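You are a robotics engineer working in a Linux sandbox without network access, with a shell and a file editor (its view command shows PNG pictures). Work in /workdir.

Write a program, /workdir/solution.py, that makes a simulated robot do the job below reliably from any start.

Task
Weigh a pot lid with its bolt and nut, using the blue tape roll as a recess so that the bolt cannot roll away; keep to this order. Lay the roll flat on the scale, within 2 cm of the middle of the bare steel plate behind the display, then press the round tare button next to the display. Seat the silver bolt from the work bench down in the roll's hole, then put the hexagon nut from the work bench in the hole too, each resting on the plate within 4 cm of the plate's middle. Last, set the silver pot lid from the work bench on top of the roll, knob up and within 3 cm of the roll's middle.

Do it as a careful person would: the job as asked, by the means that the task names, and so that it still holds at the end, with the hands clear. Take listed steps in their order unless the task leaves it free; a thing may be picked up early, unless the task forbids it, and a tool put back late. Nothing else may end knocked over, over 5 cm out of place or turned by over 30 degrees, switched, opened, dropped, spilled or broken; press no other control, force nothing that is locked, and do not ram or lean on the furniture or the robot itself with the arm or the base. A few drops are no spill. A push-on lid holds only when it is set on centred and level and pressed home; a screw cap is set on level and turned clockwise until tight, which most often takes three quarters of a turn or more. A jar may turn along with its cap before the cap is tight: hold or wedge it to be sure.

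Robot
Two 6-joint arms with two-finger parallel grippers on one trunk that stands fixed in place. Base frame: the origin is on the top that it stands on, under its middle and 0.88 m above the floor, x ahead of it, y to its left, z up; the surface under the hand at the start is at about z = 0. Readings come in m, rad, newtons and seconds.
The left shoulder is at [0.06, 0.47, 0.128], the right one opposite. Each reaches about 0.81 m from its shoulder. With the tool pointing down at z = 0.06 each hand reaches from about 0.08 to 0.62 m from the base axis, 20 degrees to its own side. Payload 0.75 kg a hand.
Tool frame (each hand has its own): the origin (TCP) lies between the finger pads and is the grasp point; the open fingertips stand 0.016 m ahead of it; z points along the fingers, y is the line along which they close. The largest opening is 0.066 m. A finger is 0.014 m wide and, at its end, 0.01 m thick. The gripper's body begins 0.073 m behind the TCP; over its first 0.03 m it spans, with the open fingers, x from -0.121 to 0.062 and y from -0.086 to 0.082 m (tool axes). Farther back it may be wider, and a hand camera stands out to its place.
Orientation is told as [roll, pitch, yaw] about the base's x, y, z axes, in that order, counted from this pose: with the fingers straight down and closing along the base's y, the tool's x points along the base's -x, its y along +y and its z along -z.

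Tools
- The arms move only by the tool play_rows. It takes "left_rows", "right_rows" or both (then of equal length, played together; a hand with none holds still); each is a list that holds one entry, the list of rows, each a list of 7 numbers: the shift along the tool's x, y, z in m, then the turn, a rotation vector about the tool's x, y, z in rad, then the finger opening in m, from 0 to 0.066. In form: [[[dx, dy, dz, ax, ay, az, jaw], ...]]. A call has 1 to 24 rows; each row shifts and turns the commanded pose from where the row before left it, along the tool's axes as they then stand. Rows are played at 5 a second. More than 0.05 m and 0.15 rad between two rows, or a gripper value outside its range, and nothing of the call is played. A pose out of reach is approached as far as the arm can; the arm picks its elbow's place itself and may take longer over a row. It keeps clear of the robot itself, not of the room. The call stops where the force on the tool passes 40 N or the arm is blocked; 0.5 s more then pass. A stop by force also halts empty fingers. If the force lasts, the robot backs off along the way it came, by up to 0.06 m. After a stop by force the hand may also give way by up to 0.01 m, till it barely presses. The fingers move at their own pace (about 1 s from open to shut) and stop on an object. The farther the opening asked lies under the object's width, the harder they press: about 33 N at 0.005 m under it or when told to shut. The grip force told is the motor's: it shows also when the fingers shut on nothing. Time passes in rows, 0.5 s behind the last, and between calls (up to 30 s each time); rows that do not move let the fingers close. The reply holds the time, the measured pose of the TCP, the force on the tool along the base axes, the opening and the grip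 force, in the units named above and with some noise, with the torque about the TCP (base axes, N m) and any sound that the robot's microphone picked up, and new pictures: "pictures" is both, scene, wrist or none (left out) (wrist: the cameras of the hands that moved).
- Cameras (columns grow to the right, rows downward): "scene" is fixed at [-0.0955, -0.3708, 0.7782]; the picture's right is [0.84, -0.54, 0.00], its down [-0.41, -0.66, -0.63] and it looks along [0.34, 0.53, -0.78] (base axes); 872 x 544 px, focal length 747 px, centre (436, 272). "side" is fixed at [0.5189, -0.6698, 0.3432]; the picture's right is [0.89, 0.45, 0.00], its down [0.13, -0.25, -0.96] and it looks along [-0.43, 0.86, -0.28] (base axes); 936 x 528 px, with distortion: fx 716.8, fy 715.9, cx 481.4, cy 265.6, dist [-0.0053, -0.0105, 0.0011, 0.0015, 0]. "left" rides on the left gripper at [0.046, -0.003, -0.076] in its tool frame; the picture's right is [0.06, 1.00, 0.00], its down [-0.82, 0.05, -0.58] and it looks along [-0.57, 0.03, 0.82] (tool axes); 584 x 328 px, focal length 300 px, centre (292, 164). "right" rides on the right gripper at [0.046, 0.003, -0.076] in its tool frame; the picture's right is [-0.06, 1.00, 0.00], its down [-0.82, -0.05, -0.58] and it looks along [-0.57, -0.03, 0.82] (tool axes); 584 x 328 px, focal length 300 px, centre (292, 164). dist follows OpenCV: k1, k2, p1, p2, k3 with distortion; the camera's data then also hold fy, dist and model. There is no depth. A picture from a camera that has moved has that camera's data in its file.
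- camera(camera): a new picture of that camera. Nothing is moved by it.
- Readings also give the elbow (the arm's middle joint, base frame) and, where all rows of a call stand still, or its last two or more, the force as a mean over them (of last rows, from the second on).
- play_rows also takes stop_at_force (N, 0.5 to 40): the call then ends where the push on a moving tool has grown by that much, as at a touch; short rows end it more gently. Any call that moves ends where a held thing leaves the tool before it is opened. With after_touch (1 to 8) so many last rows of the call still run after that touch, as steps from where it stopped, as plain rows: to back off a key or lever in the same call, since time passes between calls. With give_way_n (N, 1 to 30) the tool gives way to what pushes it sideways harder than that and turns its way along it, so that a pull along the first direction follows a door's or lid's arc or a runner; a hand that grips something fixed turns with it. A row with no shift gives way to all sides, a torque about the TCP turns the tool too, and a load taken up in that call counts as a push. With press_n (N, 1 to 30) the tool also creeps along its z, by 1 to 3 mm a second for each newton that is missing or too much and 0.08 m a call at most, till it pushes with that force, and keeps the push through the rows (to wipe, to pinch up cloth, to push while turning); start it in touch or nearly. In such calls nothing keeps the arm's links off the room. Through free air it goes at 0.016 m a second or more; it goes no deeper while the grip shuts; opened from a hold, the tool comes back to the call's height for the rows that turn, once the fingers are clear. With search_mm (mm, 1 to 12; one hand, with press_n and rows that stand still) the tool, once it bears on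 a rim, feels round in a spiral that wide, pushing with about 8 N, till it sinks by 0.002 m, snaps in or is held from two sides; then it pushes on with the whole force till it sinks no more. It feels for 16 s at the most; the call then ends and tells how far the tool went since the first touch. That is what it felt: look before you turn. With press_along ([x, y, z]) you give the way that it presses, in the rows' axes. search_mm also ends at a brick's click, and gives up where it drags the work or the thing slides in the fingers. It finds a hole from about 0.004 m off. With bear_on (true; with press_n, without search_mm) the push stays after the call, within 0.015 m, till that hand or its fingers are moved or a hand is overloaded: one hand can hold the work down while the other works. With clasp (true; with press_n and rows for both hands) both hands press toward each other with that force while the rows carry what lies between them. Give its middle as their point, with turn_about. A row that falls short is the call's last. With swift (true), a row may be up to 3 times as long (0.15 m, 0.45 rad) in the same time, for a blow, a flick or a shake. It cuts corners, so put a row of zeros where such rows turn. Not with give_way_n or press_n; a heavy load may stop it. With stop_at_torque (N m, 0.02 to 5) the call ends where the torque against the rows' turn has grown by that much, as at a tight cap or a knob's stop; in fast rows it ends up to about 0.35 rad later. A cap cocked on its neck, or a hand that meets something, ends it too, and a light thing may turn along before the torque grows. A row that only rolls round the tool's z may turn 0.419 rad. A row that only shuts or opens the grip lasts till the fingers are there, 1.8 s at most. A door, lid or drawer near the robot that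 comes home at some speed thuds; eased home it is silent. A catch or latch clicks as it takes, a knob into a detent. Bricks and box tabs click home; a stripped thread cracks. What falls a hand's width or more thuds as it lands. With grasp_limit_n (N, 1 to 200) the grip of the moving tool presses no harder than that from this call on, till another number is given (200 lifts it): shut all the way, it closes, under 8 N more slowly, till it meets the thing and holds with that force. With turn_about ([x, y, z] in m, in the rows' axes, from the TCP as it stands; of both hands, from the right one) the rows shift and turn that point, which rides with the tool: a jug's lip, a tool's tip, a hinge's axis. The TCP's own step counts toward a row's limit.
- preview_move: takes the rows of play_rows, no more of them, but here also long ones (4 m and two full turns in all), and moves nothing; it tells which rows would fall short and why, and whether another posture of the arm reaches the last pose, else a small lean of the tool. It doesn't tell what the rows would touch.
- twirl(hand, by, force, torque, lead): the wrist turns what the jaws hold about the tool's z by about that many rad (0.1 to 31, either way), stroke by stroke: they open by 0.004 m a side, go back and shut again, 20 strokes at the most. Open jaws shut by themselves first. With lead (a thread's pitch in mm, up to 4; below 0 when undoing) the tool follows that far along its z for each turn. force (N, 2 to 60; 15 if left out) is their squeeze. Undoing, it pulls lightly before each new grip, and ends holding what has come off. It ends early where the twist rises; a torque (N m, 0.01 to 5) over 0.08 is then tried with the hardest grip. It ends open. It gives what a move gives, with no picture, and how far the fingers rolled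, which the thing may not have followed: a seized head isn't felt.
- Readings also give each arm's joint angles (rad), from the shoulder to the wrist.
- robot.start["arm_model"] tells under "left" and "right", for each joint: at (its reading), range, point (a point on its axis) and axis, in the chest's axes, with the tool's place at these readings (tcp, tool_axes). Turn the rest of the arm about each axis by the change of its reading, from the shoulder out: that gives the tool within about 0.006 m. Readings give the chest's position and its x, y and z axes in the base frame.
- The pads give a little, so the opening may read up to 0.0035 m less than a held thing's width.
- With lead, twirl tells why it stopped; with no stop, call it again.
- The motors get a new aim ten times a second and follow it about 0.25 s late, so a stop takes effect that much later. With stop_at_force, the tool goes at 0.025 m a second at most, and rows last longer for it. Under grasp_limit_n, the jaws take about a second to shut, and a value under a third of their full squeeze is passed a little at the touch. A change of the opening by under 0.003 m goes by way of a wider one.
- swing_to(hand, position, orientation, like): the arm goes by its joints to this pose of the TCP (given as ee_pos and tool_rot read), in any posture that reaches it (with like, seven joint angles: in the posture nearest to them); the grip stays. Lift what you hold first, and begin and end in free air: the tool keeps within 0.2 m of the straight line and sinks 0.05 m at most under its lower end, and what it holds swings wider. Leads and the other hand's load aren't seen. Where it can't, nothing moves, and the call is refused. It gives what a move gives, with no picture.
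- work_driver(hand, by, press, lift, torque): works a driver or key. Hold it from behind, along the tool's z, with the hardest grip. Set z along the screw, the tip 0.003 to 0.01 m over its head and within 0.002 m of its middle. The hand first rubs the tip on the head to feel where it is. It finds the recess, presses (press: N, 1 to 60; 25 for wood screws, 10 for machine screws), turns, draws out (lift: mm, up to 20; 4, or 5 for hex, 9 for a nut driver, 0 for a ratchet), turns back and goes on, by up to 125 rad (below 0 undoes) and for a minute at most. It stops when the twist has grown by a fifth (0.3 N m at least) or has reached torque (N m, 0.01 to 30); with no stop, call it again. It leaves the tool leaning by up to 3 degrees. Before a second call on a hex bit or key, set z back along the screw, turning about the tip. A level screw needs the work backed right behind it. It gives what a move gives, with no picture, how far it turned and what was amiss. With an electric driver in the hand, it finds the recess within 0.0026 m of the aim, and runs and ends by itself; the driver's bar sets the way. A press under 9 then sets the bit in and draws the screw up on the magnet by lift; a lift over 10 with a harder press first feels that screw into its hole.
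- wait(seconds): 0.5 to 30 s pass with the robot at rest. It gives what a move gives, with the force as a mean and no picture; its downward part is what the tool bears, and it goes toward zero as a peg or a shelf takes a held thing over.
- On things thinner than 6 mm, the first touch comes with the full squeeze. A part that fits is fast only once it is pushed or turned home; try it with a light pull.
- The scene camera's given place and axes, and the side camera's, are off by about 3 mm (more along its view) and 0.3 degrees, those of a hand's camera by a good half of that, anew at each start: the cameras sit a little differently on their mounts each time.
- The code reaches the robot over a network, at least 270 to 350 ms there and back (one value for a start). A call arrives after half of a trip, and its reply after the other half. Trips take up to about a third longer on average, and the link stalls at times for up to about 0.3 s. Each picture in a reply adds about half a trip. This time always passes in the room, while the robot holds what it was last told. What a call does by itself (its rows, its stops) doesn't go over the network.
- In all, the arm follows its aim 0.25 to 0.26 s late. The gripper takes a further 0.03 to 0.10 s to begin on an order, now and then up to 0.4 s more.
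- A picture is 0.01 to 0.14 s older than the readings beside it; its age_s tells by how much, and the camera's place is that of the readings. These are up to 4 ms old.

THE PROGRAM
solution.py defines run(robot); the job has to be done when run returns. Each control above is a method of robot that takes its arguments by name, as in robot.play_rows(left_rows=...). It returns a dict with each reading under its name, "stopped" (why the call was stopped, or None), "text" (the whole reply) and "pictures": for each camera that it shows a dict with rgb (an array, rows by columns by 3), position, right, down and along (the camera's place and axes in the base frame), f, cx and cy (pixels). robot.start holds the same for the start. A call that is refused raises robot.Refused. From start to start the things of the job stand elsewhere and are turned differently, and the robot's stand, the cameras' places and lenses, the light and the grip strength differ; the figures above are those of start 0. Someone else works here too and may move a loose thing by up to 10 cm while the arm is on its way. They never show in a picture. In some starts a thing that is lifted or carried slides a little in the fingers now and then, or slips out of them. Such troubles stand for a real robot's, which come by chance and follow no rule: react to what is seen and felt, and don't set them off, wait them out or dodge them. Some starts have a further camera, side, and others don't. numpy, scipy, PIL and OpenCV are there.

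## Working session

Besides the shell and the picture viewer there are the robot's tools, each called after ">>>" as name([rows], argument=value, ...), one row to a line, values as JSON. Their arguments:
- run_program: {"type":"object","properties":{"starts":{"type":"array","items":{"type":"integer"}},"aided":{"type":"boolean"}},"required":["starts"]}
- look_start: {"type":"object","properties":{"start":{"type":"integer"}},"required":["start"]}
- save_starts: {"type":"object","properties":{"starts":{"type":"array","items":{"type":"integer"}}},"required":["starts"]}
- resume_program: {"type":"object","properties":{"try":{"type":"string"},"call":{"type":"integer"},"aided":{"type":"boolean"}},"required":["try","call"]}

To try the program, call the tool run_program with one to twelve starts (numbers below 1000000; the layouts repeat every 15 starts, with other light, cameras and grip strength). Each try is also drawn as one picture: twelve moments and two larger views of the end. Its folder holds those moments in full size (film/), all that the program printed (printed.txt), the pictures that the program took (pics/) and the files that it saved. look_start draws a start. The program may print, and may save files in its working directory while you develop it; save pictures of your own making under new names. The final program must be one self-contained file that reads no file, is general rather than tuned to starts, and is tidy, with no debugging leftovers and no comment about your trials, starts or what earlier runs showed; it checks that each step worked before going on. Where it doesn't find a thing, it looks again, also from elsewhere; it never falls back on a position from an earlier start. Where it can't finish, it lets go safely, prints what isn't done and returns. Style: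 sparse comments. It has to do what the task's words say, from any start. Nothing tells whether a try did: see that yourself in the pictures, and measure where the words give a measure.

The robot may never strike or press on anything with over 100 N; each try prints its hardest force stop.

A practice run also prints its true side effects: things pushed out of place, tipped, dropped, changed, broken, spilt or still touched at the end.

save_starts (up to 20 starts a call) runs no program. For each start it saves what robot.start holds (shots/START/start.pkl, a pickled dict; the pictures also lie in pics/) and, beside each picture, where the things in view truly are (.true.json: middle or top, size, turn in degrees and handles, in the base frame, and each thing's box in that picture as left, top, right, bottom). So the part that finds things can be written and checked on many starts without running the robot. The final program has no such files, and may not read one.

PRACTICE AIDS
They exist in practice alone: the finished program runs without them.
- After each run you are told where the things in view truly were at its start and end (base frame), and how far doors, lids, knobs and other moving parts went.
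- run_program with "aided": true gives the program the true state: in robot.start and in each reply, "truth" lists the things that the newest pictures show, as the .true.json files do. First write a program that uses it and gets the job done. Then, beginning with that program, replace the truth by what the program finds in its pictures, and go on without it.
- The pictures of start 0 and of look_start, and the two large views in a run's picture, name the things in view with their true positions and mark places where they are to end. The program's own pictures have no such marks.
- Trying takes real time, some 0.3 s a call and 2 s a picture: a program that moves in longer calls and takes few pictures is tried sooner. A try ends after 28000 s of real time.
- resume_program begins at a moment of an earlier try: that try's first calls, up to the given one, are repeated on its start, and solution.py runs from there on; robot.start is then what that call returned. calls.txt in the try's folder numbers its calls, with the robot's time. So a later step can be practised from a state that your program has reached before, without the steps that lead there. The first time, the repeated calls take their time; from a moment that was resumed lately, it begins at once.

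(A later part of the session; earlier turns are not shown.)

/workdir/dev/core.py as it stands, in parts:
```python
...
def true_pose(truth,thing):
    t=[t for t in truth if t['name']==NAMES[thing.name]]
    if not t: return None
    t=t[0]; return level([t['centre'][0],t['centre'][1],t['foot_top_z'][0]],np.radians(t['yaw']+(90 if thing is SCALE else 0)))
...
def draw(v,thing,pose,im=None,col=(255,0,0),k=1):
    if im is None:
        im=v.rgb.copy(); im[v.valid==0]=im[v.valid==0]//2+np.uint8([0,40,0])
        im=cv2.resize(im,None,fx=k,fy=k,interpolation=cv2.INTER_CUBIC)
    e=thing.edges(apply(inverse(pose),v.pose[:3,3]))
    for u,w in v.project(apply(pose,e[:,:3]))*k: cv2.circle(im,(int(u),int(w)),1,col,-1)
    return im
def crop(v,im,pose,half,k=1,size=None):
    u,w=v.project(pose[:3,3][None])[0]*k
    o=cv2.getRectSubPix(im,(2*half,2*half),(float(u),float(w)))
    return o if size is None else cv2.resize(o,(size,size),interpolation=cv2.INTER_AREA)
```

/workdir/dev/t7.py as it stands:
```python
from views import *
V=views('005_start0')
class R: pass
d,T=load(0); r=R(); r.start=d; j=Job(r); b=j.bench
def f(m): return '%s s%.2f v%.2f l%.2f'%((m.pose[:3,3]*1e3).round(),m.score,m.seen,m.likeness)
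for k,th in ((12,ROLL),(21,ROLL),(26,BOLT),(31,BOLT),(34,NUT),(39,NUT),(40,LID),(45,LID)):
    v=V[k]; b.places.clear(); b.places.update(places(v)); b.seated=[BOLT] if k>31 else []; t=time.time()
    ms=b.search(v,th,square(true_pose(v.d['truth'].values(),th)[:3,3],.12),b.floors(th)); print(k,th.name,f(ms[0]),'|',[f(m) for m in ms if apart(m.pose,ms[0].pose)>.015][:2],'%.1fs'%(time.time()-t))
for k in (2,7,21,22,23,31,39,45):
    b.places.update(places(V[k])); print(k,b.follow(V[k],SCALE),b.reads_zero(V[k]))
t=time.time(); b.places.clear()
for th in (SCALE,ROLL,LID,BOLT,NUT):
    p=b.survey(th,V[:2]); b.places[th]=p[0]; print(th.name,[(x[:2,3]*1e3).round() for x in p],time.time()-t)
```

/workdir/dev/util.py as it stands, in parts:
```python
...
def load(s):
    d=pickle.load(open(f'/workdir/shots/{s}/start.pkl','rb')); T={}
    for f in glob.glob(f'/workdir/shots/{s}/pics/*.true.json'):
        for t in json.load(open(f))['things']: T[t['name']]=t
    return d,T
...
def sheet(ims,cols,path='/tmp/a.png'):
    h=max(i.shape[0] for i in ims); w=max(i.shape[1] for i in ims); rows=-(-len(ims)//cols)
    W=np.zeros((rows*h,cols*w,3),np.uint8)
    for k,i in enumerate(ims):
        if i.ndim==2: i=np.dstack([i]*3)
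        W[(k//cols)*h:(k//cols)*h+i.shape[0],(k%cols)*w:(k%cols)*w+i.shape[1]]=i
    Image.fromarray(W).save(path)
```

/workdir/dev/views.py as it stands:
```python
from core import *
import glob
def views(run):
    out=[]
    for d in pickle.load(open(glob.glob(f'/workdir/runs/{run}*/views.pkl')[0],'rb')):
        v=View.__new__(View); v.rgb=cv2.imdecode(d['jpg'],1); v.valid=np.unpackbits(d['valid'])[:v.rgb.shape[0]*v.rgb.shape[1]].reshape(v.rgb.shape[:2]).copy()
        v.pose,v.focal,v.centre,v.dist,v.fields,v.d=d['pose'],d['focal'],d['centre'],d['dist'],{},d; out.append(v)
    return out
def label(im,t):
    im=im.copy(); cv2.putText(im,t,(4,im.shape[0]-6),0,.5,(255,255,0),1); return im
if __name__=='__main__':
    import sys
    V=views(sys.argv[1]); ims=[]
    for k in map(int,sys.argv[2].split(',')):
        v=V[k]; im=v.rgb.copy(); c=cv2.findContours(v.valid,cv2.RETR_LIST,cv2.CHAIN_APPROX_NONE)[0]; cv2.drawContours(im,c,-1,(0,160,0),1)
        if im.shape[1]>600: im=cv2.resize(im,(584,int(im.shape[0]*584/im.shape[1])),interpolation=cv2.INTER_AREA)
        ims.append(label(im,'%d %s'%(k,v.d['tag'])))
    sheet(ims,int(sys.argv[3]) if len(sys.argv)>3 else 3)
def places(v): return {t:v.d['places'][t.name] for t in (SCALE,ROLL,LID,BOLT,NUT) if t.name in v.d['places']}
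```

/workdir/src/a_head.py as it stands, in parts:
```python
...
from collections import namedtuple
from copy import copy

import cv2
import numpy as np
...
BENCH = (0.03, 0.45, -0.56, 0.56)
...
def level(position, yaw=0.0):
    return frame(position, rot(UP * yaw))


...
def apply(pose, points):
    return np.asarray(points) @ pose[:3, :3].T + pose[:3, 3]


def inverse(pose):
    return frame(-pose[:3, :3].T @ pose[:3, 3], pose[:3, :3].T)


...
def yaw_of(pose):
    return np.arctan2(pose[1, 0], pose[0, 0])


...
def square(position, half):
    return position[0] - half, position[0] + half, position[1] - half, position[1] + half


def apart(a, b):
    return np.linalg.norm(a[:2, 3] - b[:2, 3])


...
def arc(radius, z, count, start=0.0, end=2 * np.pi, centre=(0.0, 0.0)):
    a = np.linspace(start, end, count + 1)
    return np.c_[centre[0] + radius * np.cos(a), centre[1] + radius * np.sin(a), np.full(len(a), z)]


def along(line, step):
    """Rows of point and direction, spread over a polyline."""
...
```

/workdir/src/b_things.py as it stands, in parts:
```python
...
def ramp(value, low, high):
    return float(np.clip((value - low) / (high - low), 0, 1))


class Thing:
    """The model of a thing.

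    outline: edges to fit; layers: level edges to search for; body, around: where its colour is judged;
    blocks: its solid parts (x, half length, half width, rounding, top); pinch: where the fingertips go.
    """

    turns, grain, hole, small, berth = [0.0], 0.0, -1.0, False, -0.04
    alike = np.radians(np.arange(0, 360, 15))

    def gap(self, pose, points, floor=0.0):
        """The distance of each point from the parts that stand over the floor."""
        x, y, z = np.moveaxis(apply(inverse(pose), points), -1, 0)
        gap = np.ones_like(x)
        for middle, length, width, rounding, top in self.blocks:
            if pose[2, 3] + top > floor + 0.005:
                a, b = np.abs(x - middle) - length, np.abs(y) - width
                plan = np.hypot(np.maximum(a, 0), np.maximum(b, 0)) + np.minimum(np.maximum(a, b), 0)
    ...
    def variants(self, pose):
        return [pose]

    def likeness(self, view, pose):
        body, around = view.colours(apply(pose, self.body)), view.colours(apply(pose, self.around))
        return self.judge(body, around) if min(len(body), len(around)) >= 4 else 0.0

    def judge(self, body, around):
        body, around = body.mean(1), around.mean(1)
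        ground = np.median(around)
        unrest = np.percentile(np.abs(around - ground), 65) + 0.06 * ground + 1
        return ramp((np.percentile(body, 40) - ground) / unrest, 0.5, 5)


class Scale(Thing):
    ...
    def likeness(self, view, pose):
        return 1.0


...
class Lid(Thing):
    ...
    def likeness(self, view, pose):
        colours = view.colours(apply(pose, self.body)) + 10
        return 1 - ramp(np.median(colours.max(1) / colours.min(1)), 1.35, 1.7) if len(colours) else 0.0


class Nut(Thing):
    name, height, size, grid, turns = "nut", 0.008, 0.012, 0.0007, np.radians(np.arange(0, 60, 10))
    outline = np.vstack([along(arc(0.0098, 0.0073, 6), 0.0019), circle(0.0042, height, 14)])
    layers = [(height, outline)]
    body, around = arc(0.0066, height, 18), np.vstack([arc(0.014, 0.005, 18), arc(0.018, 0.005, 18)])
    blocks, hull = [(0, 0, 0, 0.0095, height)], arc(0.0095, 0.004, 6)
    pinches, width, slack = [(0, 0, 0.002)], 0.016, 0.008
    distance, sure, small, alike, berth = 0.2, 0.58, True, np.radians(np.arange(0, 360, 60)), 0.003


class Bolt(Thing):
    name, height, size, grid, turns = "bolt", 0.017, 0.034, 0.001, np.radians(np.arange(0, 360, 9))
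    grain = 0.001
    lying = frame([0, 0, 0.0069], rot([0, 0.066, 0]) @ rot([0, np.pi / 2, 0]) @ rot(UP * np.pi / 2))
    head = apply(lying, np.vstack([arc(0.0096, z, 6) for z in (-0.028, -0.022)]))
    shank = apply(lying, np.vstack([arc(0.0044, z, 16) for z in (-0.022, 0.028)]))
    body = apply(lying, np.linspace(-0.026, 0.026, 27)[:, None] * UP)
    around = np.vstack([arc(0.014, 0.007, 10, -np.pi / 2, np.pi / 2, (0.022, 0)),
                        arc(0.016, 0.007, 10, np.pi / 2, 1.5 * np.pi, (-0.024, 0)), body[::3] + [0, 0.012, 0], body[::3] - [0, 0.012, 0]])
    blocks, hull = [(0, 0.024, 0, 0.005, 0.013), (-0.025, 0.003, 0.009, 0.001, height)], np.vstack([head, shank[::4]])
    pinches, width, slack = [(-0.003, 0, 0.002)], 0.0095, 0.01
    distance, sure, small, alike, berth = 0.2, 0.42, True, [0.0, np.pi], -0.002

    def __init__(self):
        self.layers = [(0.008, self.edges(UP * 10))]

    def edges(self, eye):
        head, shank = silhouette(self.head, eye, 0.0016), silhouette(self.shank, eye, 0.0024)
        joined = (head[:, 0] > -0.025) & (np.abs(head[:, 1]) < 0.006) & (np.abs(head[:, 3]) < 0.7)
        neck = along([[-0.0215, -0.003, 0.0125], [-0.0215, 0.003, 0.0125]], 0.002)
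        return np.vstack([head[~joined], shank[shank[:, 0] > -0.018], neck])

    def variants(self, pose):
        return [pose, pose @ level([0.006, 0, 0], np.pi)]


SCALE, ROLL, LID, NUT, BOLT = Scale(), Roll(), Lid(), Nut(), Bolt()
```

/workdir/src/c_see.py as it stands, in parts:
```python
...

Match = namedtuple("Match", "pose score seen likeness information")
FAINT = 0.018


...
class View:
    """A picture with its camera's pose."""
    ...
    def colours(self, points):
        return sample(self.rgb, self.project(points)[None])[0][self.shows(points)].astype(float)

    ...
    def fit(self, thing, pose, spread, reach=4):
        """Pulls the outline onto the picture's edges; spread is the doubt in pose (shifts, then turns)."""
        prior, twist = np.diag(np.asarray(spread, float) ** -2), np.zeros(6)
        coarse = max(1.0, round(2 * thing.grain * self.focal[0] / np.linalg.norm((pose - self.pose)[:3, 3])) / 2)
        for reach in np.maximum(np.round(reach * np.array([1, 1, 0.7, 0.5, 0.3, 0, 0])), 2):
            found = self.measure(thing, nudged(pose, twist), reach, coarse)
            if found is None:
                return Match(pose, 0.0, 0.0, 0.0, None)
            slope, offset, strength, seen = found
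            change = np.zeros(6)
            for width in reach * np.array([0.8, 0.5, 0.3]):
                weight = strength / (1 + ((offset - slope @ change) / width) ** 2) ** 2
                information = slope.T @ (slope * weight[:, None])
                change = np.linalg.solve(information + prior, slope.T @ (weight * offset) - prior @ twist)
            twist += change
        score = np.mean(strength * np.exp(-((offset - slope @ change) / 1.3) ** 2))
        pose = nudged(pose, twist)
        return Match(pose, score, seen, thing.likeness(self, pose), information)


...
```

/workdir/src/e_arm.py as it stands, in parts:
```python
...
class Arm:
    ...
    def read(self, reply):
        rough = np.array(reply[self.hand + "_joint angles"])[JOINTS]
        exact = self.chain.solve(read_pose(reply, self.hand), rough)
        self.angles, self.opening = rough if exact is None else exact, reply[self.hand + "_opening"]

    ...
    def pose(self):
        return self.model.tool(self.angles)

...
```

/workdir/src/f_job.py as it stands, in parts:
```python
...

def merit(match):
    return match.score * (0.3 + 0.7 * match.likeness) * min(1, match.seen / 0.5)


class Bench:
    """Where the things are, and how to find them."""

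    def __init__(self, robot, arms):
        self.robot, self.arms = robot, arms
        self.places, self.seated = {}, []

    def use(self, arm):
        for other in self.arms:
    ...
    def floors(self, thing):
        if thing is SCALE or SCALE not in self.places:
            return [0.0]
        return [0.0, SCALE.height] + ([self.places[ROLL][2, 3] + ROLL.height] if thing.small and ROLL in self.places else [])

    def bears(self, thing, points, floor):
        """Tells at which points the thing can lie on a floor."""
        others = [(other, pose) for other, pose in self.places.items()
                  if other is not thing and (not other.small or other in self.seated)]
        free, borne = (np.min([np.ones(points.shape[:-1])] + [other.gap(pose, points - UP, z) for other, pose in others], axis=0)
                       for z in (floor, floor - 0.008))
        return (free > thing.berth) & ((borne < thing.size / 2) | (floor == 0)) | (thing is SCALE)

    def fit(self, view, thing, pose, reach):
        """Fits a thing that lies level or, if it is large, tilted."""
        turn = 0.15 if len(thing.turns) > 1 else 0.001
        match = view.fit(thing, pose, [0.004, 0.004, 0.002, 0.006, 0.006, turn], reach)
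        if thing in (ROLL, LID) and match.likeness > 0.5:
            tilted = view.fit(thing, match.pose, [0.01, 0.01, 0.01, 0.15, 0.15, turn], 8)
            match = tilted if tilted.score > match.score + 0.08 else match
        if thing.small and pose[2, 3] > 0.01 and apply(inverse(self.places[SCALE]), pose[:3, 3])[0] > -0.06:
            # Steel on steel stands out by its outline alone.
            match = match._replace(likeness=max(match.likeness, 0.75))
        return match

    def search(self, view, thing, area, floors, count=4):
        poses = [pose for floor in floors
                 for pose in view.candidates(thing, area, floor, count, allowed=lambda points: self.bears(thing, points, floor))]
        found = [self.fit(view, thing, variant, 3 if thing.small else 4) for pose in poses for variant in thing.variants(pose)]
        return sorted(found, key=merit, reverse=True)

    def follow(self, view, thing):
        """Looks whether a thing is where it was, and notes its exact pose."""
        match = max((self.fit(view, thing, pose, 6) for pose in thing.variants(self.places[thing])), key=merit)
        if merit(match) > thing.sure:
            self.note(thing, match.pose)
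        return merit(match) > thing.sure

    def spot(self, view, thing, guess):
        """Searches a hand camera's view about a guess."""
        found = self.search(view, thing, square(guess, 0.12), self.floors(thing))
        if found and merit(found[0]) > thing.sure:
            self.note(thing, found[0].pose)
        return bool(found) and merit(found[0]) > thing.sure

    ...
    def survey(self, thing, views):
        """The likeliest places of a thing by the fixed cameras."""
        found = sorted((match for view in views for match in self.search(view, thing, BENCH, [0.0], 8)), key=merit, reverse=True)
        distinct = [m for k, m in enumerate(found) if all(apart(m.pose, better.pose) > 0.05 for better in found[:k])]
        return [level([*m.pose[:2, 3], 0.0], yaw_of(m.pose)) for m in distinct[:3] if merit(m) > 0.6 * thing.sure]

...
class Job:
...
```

View /tmp/a.png

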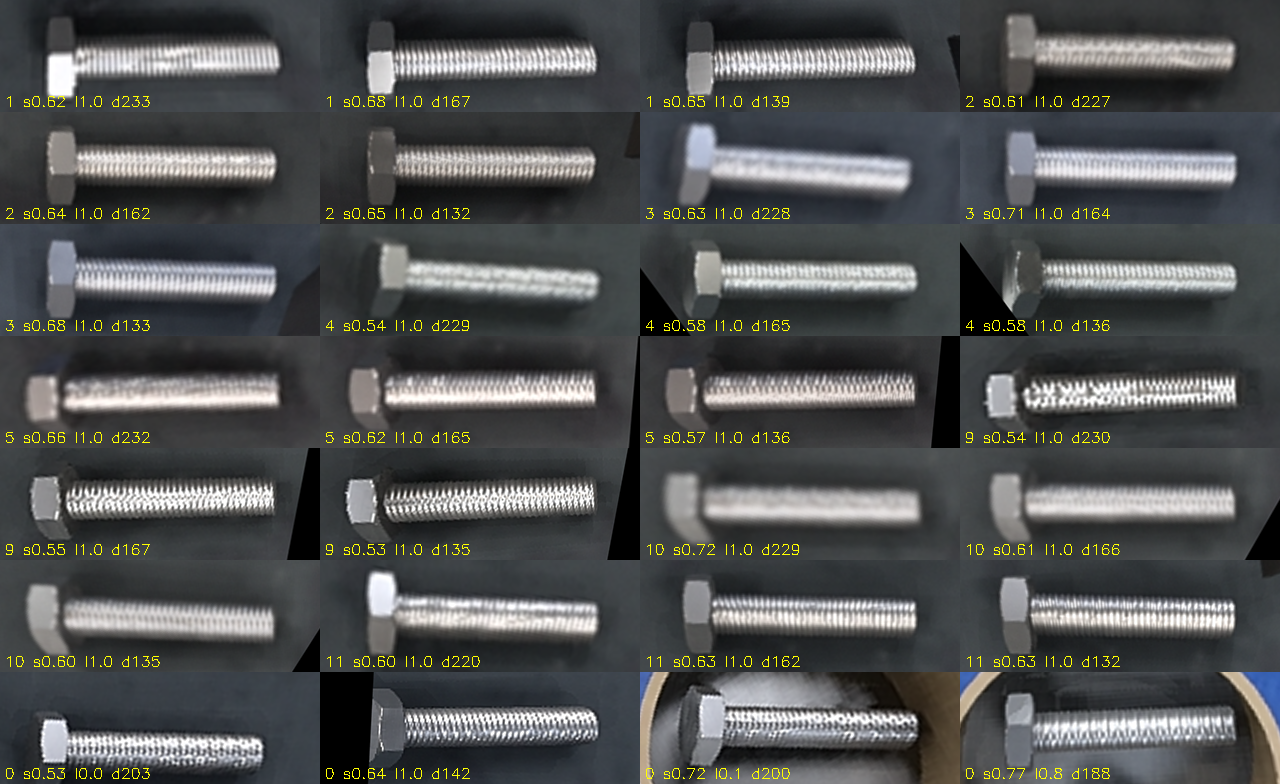

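```bash
cd /workdir && python3 - <<'E'
p='src/f_job.py'; s=open(p).read()
s=s.replace('''        if thing.small and pose[2, 3] > 0.01 and apply(inverse(self.places[SCALE]), pose[:3, 3])[0] > -0.06:
            # Steel on steel stands out by its outline alone.
            match = match._replace(likeness=max(match.likeness, 0.75))
        return match
''','''        if thing.small and abs(pose[2, 3] - SCALE.height) < 0.006 and apply(inverse(self.places[SCALE]), pose[:3, 3])[0] > -0.06:
            # Steel on steel stands out by its outline alone.
            match = match._replace(likeness=0.7 + 0.3 * match.likeness)
        return match

    def polish(self, view, thing, pose):
        return max((self.fit(view, thing, variant @ jitter, 3 if thing.small else 6)
                    for variant in thing.variants(pose) for jitter in thing.jitters), key=merit)
''')
s=s.replace('''        return sorted(found, key=merit, reverse=True)

    def follow''','''        found.sort(key=merit, reverse=True)
        distinct = [m for k, m in enumerate(found) if all(apart(m.pose, better.pose) > thing.size for better in found[:k])]
        return sorted((max(m, self.polish(view, thing, m.pose), key=merit) for m in distinct[:3]), key=merit, reverse=True)

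    def follow''')
s=s.replace("match = max((self.fit(view, thing, pose, 6) for pose in thing.variants(self.places[thing])), key=merit)","match = self.polish(view, thing, self.places[thing])")
open(p,'w').write(s)
p='src/b_things.py'; s=open(p).read()
s=s.replace("    alike = np.radians(np.arange(0, 360, 15))\n","    alike, jitters = np.radians(np.arange(0, 360, 15)), [np.eye(4)]\n")
s=s.replace("    grain = 0.001\n","    grain, jitters = 0.001, [level([x, y, 0], turn) for x in (-0.002, 0.002) for y in (-0.002, 0, 0.002) for turn in (-0.05, 0.05)]\n")
s=s.replace("    outline = np.vstack([along(arc(0.0098","    jitters = [level(point) for point in np.vstack([[0, 0, 0], arc(0.002, 0, 4)[:-1]])]\n    outline = np.vstack([along(arc(0.0098")
open(p,'w').write(s)
E
cd dev; cat > t9.py <<'E'
from views import *
from t2 import V
W=views('005_start0')
class R: pass
d,T=load(0); r=R(); r.start=d; j=Job(r); b=j.bench
data=[]
for s,v,p in V['bolt']:
    T=load(s)[1]; data.append((v,p,{t:true_pose(T.values(),t) for t in (SCALE,ROLL,LID) if true_pose(T.values(),t) is not None}))
for k in (26,27,31,39):
    p=true_pose(W[k].d['truth'].values(),BOLT); p[:2,3]+=[.0023,-.0025]; data.append((W[k],p,{t:q for t,q in places(W[k]).items() if not t.small}))
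for grain,rad in [(.001,.0044),(.0014,.0044),(.0014,.004),(.0018,.004),(.001,.004),(.0014,.0048)]:
    BOLT.grain=grain; BOLT.shank=apply(BOLT.lying, np.vstack([arc(rad, z, 16) for z in (-0.022, 0.028)])); o=[]
    for v,p,pl in data:
        b.places.clear(); b.places.update(pl)
        ms=b.search(v,BOLT,square(p[:3,3],.12),b.floors(BOLT)); m=ms[0]; e=inverse(p)@m.pose
        flip=max(merit(b.fit(v,BOLT,BOLT.variants(m.pose)[1]@x,3)) for x in BOLT.jitters)
        o.append([merit(m),merit(m)-flip,max([merit(x) for x in ms[1:]]+[0]),abs(e[0,3])*1e3,abs(e[1,3])*1e3,abs(np.degrees(yaw_of(e)))])
    o=np.array(o); print(grain,rad,'min',o.min(0).round(2),'mean',o.mean(0).round(2),'max',o.max(0).round(2))
E
python3 t9.py
```

```text
0.001 0.0044 min [0.46 0.03 0.16 0.24 0.17 0.07] mean [0.62 0.19 0.32 2.73 3.83 5.42] max [  0.74   0.33   0.6   31.22  68.38 114.83]
0.0014 0.0044 min [0.54 0.01 0.16 0.33 0.02 0.06] mean [0.66 0.17 0.36 1.66 1.53 1.51] max [0.78 0.3  0.67 3.93 3.94 4.63]
0.0014 0.004 min [0.6  0.02 0.17 0.03 0.09 0.16] mean [0.74 0.18 0.36 1.59 1.61 1.64] max [0.86 0.32 0.69 3.92 4.18 3.23]
0.0018 0.004 min [ 0.67 -0.    0.17  0.3   0.07  0.04] mean [0.78 0.17 0.39 1.69 1.54 1.57] max [0.93 0.31 0.72 4.   4.02 3.54]
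0.001 0.004 min [0.51 0.06 0.13 0.1  0.03 0.25] mean [0.68 0.19 0.32 1.87 1.68 1.79] max [0.81 0.34 0.61 6.07 4.3  3.1 ]
0.0014 0.0048 min [0.51 0.03 0.15 0.54 0.01 0.13] mean [ 0.62  0.16  0.37  8.29  7.38 18.71] max [  0.73   0.32   0.6   86.73  71.74 177.21]
```

```bash
cd /workdir/dev && python3 - <<'E'
s=open('t9.py').read()
s=s[:s.index('for grain,rad')]+'''
ims=[]
for grain,rad in [(.0013,.0036),(.0013,.004)]:
    BOLT.grain=grain; BOLT.shank=apply(BOLT.lying, np.vstack([arc(rad, z, 16) for z in (-0.022, 0.028)])); o=[]; F=[]
    for v,p,pl in data:
        b.places.clear(); b.places.update(pl)
        ms=b.search(v,BOLT,square(p[:3,3],.12),b.floors(BOLT)); m=ms[0]; e=inverse(p)@m.pose
        flip=max(merit(b.fit(v,BOLT,BOLT.variants(m.pose)[1]@x,3)) for x in BOLT.jitters)
        o.append([merit(m),merit(m)-flip,max([merit(x) for x in ms[1:]]+[0]),abs(e[0,3])*1e3,abs(e[1,3])*1e3,abs(np.degrees(yaw_of(e)))])
        F+=[(merit(x),x,v) for x in ms[1:]]
    o=np.array(o); print(grain,rad,'min',o.min(0).round(2),'mean',o.mean(0).round(2),'max',o.max(0).round(2))
for a,m,v in sorted(F,key=lambda x:-x[0])[:12]:
    ims.append(label(crop(v,draw(v,BOLT,m.pose,k=2),m.pose,130,2),'%.2f l%.1f v%.1f z%.0f'%(m.score,m.likeness,m.seen,m.pose[2,3]*1e3)))
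sheet(ims,6)
'''
open('t9.py','w').write(s)
E
python3 t9.py
```

```text
0.0013 0.0036 min [0.66 0.03 0.16 0.05 0.03 0.02] mean [0.79 0.19 0.35 1.55 1.52 1.24] max [0.95 0.39 0.71 4.36 3.93 2.84]
0.0013 0.004 min [0.6  0.05 0.16 0.03 0.03 0.16] mean [0.73 0.19 0.36 1.8  1.63 1.61] max [0.86 0.32 0.69 6.18 4.18 3.1 ]
```

View /tmp/a.png

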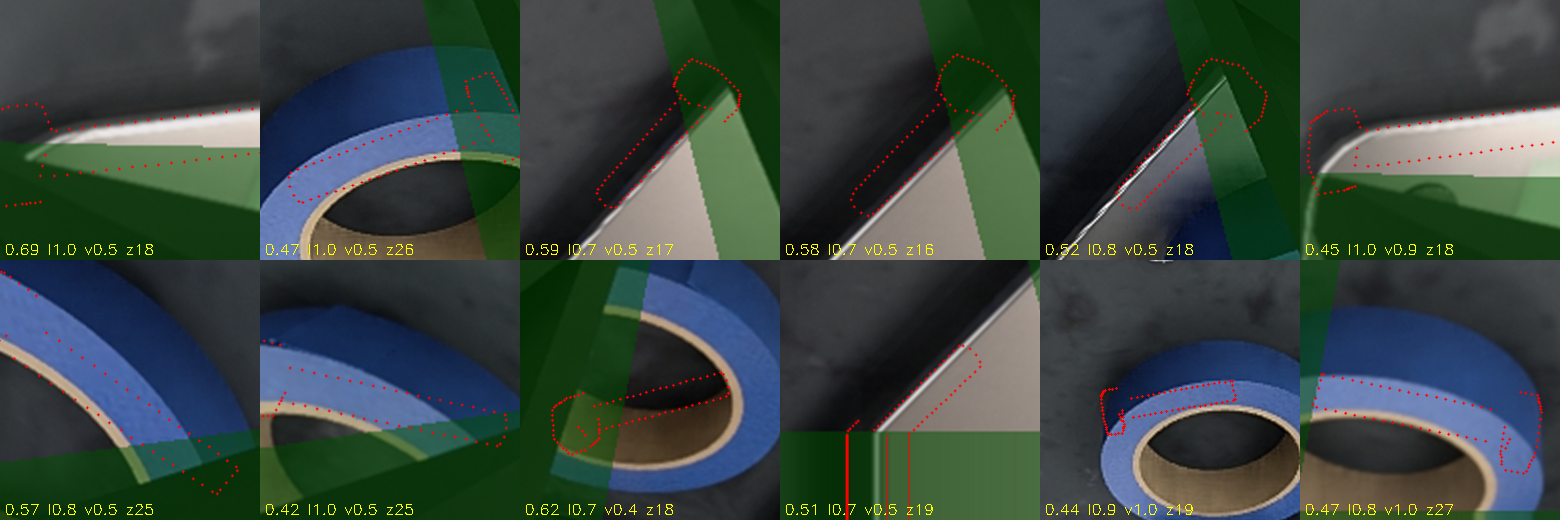

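```bash
cd /workdir && python3 - <<'E'
p='src/b_things.py'; s=open(p).read()
s=s.replace('''        return self.judge(body, around) if min(len(body), len(around)) >= 4 else 0.0

    def judge(self, body, around):
        body, around = body.mean(1), around.mean(1)
        ground = np.median(around)
        unrest = np.percentile(np.abs(around - ground), 65) + 0.06 * ground + 1
        return ramp((np.percentile(body, 40) - ground) / unrest, 0.5, 5)
''','''        return self.judge(body, around, pose[2, 3]) if min(len(body), len(around)) >= 4 else 0.0

    def judge(self, body, around, floor):
        grey = around.mean(1)
        ground = np.median(grey)
        unrest = np.percentile(np.abs(grey - ground), 65) + 0.06 * ground + 1
        contrast = ramp((np.percentile(body.mean(1), 40) - ground) / unrest, 0.5, 5)
        # On the steel plate a steel part need not be lighter than its ground.
        return silver(body) * (0.7 + 0.3 * contrast if abs(floor - Scale.height) < 0.004 else contrast)
''')
s=s.replace('''class Thing:''','''def silver(colours):
    return 1 - ramp(np.median((colours.max(1) + 10) / (colours.min(1) + 10)), 1.35, 1.7) if len(colours) else 0.0


class Thing:''')
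s=s.replace("    def judge(self, body, around):\n        blue","    def judge(self, body, around, floor):\n        blue")
s=s.replace('''        colours = view.colours(apply(pose, self.body)) + 10
        return 1 - ramp(np.median(colours.max(1) / colours.min(1)), 1.35, 1.7) if len(colours) else 0.0
''','''        return silver(view.colours(apply(pose, self.body)))
''')
s=s.replace("grain, jitters = 0.001,","grain, jitters = 0.0013,").replace("arc(0.0044, z, 16)","arc(0.0037, z, 16)")
s=s.replace("0.2, 0.42, True, [0.0, np.pi]","0.2, 0.48, True, [0.0, np.pi]")
open(p,'w').write(s)
p='src/c_see.py'; s=open(p).read()
s=s.replace('Match = namedtuple("Match", "pose score seen likeness information")','Match = namedtuple("Match", "pose merit score seen likeness information")')
s=s.replace("return Match(pose, 0.0, 0.0, 0.0, None)","return Match(pose, 0.0, 0.0, 0.0, 0.0, None)")
s=s.replace('''        return Match(pose, score, seen, thing.likeness(self, pose), information)
''','''        likeness, whole = thing.likeness(self, pose), min(1, (seen / 0.78) ** 2 if thing.small else seen / 0.42)
        return Match(pose, score * (0.3 + 0.7 * likeness) * whole, score, seen, likeness, information)
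''')
s=s.replace("FAINT = 0.018\n","merit = attrgetter(\"merit\")\nFAINT = 0.018\n")
open(p,'w').write(s)
p='src/a_head.py'; s=open(p).read()
s=s.replace("from copy import copy\n","from copy import copy\nfrom operator import attrgetter\n")
open(p,'w').write(s)
p='src/f_job.py'; s=open(p).read()
s=s.replace('''def merit(match):
    return match.score * (0.3 + 0.7 * match.likeness) * min(1, match.seen / 0.5)


''','')
a=s.index("        if thing.small and abs(pose[2, 3] - SCALE.height)"); b=s.index("        return match\n",a)
s=s[:a]+s[b:]
s=s.replace('''        return (free > thing.berth) & ((borne < thing.size / 2) | (floor == 0)) | (thing is SCALE)''','''        if thing is NUT:
            free[np.linalg.norm(points - apply(self.places[SCALE], SCALE.button), axis=-1) < 0.012] = -1
        return (free > thing.berth) & ((borne < thing.size / 2) | (floor == 0)) | (thing is SCALE)''')
s=s.replace("if thing is NUT:\n            free","if thing is NUT and SCALE in self.places:\n            free")
s=s.replace('''        distinct = [m for k, m in enumerate(found) if all(apart(m.pose, better.pose) > thing.size for better in found[:k])]
        return sorted((max(m, self.polish(view, thing, m.pose), key=merit) for m in distinct[:3]), key=merit, reverse=True)''','''        return distinct([max(m, self.polish(view, thing, m.pose), key=merit) for m in distinct(found, thing.size)], thing.size)''')
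s=s.replace("        found.sort(key=merit, reverse=True)\n","")
s=s.replace('''        found = sorted((match for view in views for match in self.search(view, thing, BENCH, [0.0], 8)), key=merit, reverse=True)
        distinct = [m for k, m in enumerate(found) if all(apart(m.pose, better.pose) > 0.05 for better in found[:k])]
        return [level([*m.pose[:2, 3], 0.0], yaw_of(m.pose)) for m in distinct[:3] if merit(m) > 0.6 * thing.sure]''','''        found = distinct([match for view in views for match in self.search(view, thing, BENCH, [0.0], 8)], 0.05)
        return [level([*m.pose[:2, 3], 0.0], yaw_of(m.pose)) for m in found if m.merit > 0.6 * thing.sure]''')
s=s.replace('''class Bench:''','''def distinct(matches, distance):
    """The three best matches that lie apart."""
    ranked = sorted(matches, key=merit, reverse=True)
    return [m for k, m in enumerate(ranked) if all(apart(m.pose, better.pose) > distance for better in ranked[:k])][:3]


class Bench:''')
s=s.replace("merit(match)","match.merit").replace("merit(found[0])","found[0].merit")
open(p,'w').write(s)
E
./build.sh trace; cd dev; sed -i 's/for grain,rad in \[(.0013,.0036),(.0013,.004)\]/for grain,rad in [(.0013,.0037)]/' t9.py; python3 t9.py; python3 t7.py | head -8
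cat > t10.py <<'E'
from views import *
class R: pass
for s in range(20):
    d,T=load(s); r=R(); r.start=d; b=Job(r).bench; V=[View(d['pictures'][c]) for c in ('scene','side')][:1]; o=''
    for th in (SCALE,ROLL,LID,BOLT,NUT):
        p=b.survey(th,V); t=true_pose(T.values(),th); b.places.update((th,q) for q in p[:1])
        o+=' %s %s'%(th.name,[round(apart(q,t)*1e3) for q in p] if t is not None else '?')
    print(s,o)
E
python3 t10.py
```

```text
1188 solution.py
0.0013 0.0037 min [0.67 0.03 0.22 0.42 0.04 0.03] mean [0.78 0.2  0.35 1.6  1.53 1.36] max [0.91 0.33 0.45 4.21 4.01 2.86]
12 roll [ 341. -164.    0.] s0.98 v0.99 l1.00 | ['[357. -57.  18.] s0.31 v0.63 l0.34'] 0.1s
21 roll [324.  18.  18.] s0.97 v0.96 l1.00 | ['[385.  54.   0.] s0.25 v0.97 l0.10', '[371. -83.   0.] s0.21 v0.52 l0.00'] 0.1s
26 bolt [ 230. -147.   -0.] s0.69 v1.00 l1.00 | ['[284. -46.  19.] s0.40 v1.00 l0.70'] 1.6s
31 bolt [322.  28.  18.] s0.84 v1.00 l0.74 | ['[323. 105.  -0.] s0.54 v1.00 l0.49'] 1.5s
34 nut [239. 223.   1.] s0.92 v1.00 l1.00 | ['[238. 104.  18.] s0.37 v0.78 l0.73', '[323. 151.  18.] s0.24 v1.00 l0.70'] 0.8s
39 nut [333.   6.  19.] s0.90 v1.00 l0.84 | ['[224.   7.  18.] s0.40 v0.78 l0.70', '[432. -63.   0.] s0.45 v1.00 l0.00'] 0.8s
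40 lid [352. 219.   2.] s0.83 v0.82 l1.00 | ['[346.  99.  18.] s0.31 v0.35 l1.00', '[234. 132.  18.] s0.27 v0.17 l1.00'] 0.2s
45 lid [326.  20.  29.] s0.71 v0.88 l1.00 | [] 0.2s
0  scale [3] roll [3] lid [5, 305, 369] bolt [3, 636, 588] nut [4]
1  scale [10, 489, 196] roll [7] lid [7, 308] bolt [4, 761] nut [9]
2  scale [5, 169] roll [6] lid [5] bolt [2, 290] nut [4, 349, 406]
3  scale [13] roll [12] lid [13, 347] bolt [14, 739] nut [13]
4  scale [9, 174] roll [5] lid [5] bolt [10, 660] nut [7]
5  scale [8, 184] roll [6] lid [4, 384] bolt [8, 624, 699] nut [6, 360, 501]
6  scale [4, 185] roll [3] lid [3, 310] bolt [4, 848, 632] nut [3]
7  scale [9, 173] roll [6] lid [7, 342, 352] bolt [1, 705, 643] nut [272, 5]
8  scale [4, 192, 169] roll [2] lid [5, 335, 366] bolt [8, 215] nut [2]
9  scale [9, 193] roll [7] lid [10, 343] bolt [6, 643, 745] nut [6]
10  scale [8, 182] roll [7] lid [8, 373] bolt [7, 774, 783] nut [8, 314, 276]
11  scale [8, 175] roll [8] lid [5, 400] bolt [227, 16] nut [10, 801]
12  scale [6, 195] roll [5] lid [5, 342, 373] bolt [7, 698, 840] nut [5, 363, 325]
13  scale [4, 537, 504] roll [5] lid [4, 346] bolt [5, 726] nut [4]
14  scale [4, 521, 177] roll [6] lid [6, 353, 412] bolt [6, 643, 712] nut [7]
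15  scale [3, 203, 477] roll [4] lid [5] bolt [5] nut [4, 385]
16  scale [4, 169, 176] roll [1] lid [2] bolt [2, 549, 766] nut [4, 275]
17  scale [3] roll [1] lid [0, 343, 386] bolt [3, 666] nut [0, 346]
18  scale [8, 166] roll [7] lid [7, 379] bolt [1] nut [5, 361]
19  scale [8, 467, 169] roll [4] lid [3, 311] bolt [5, 561] nut [7, 259, 285]
```

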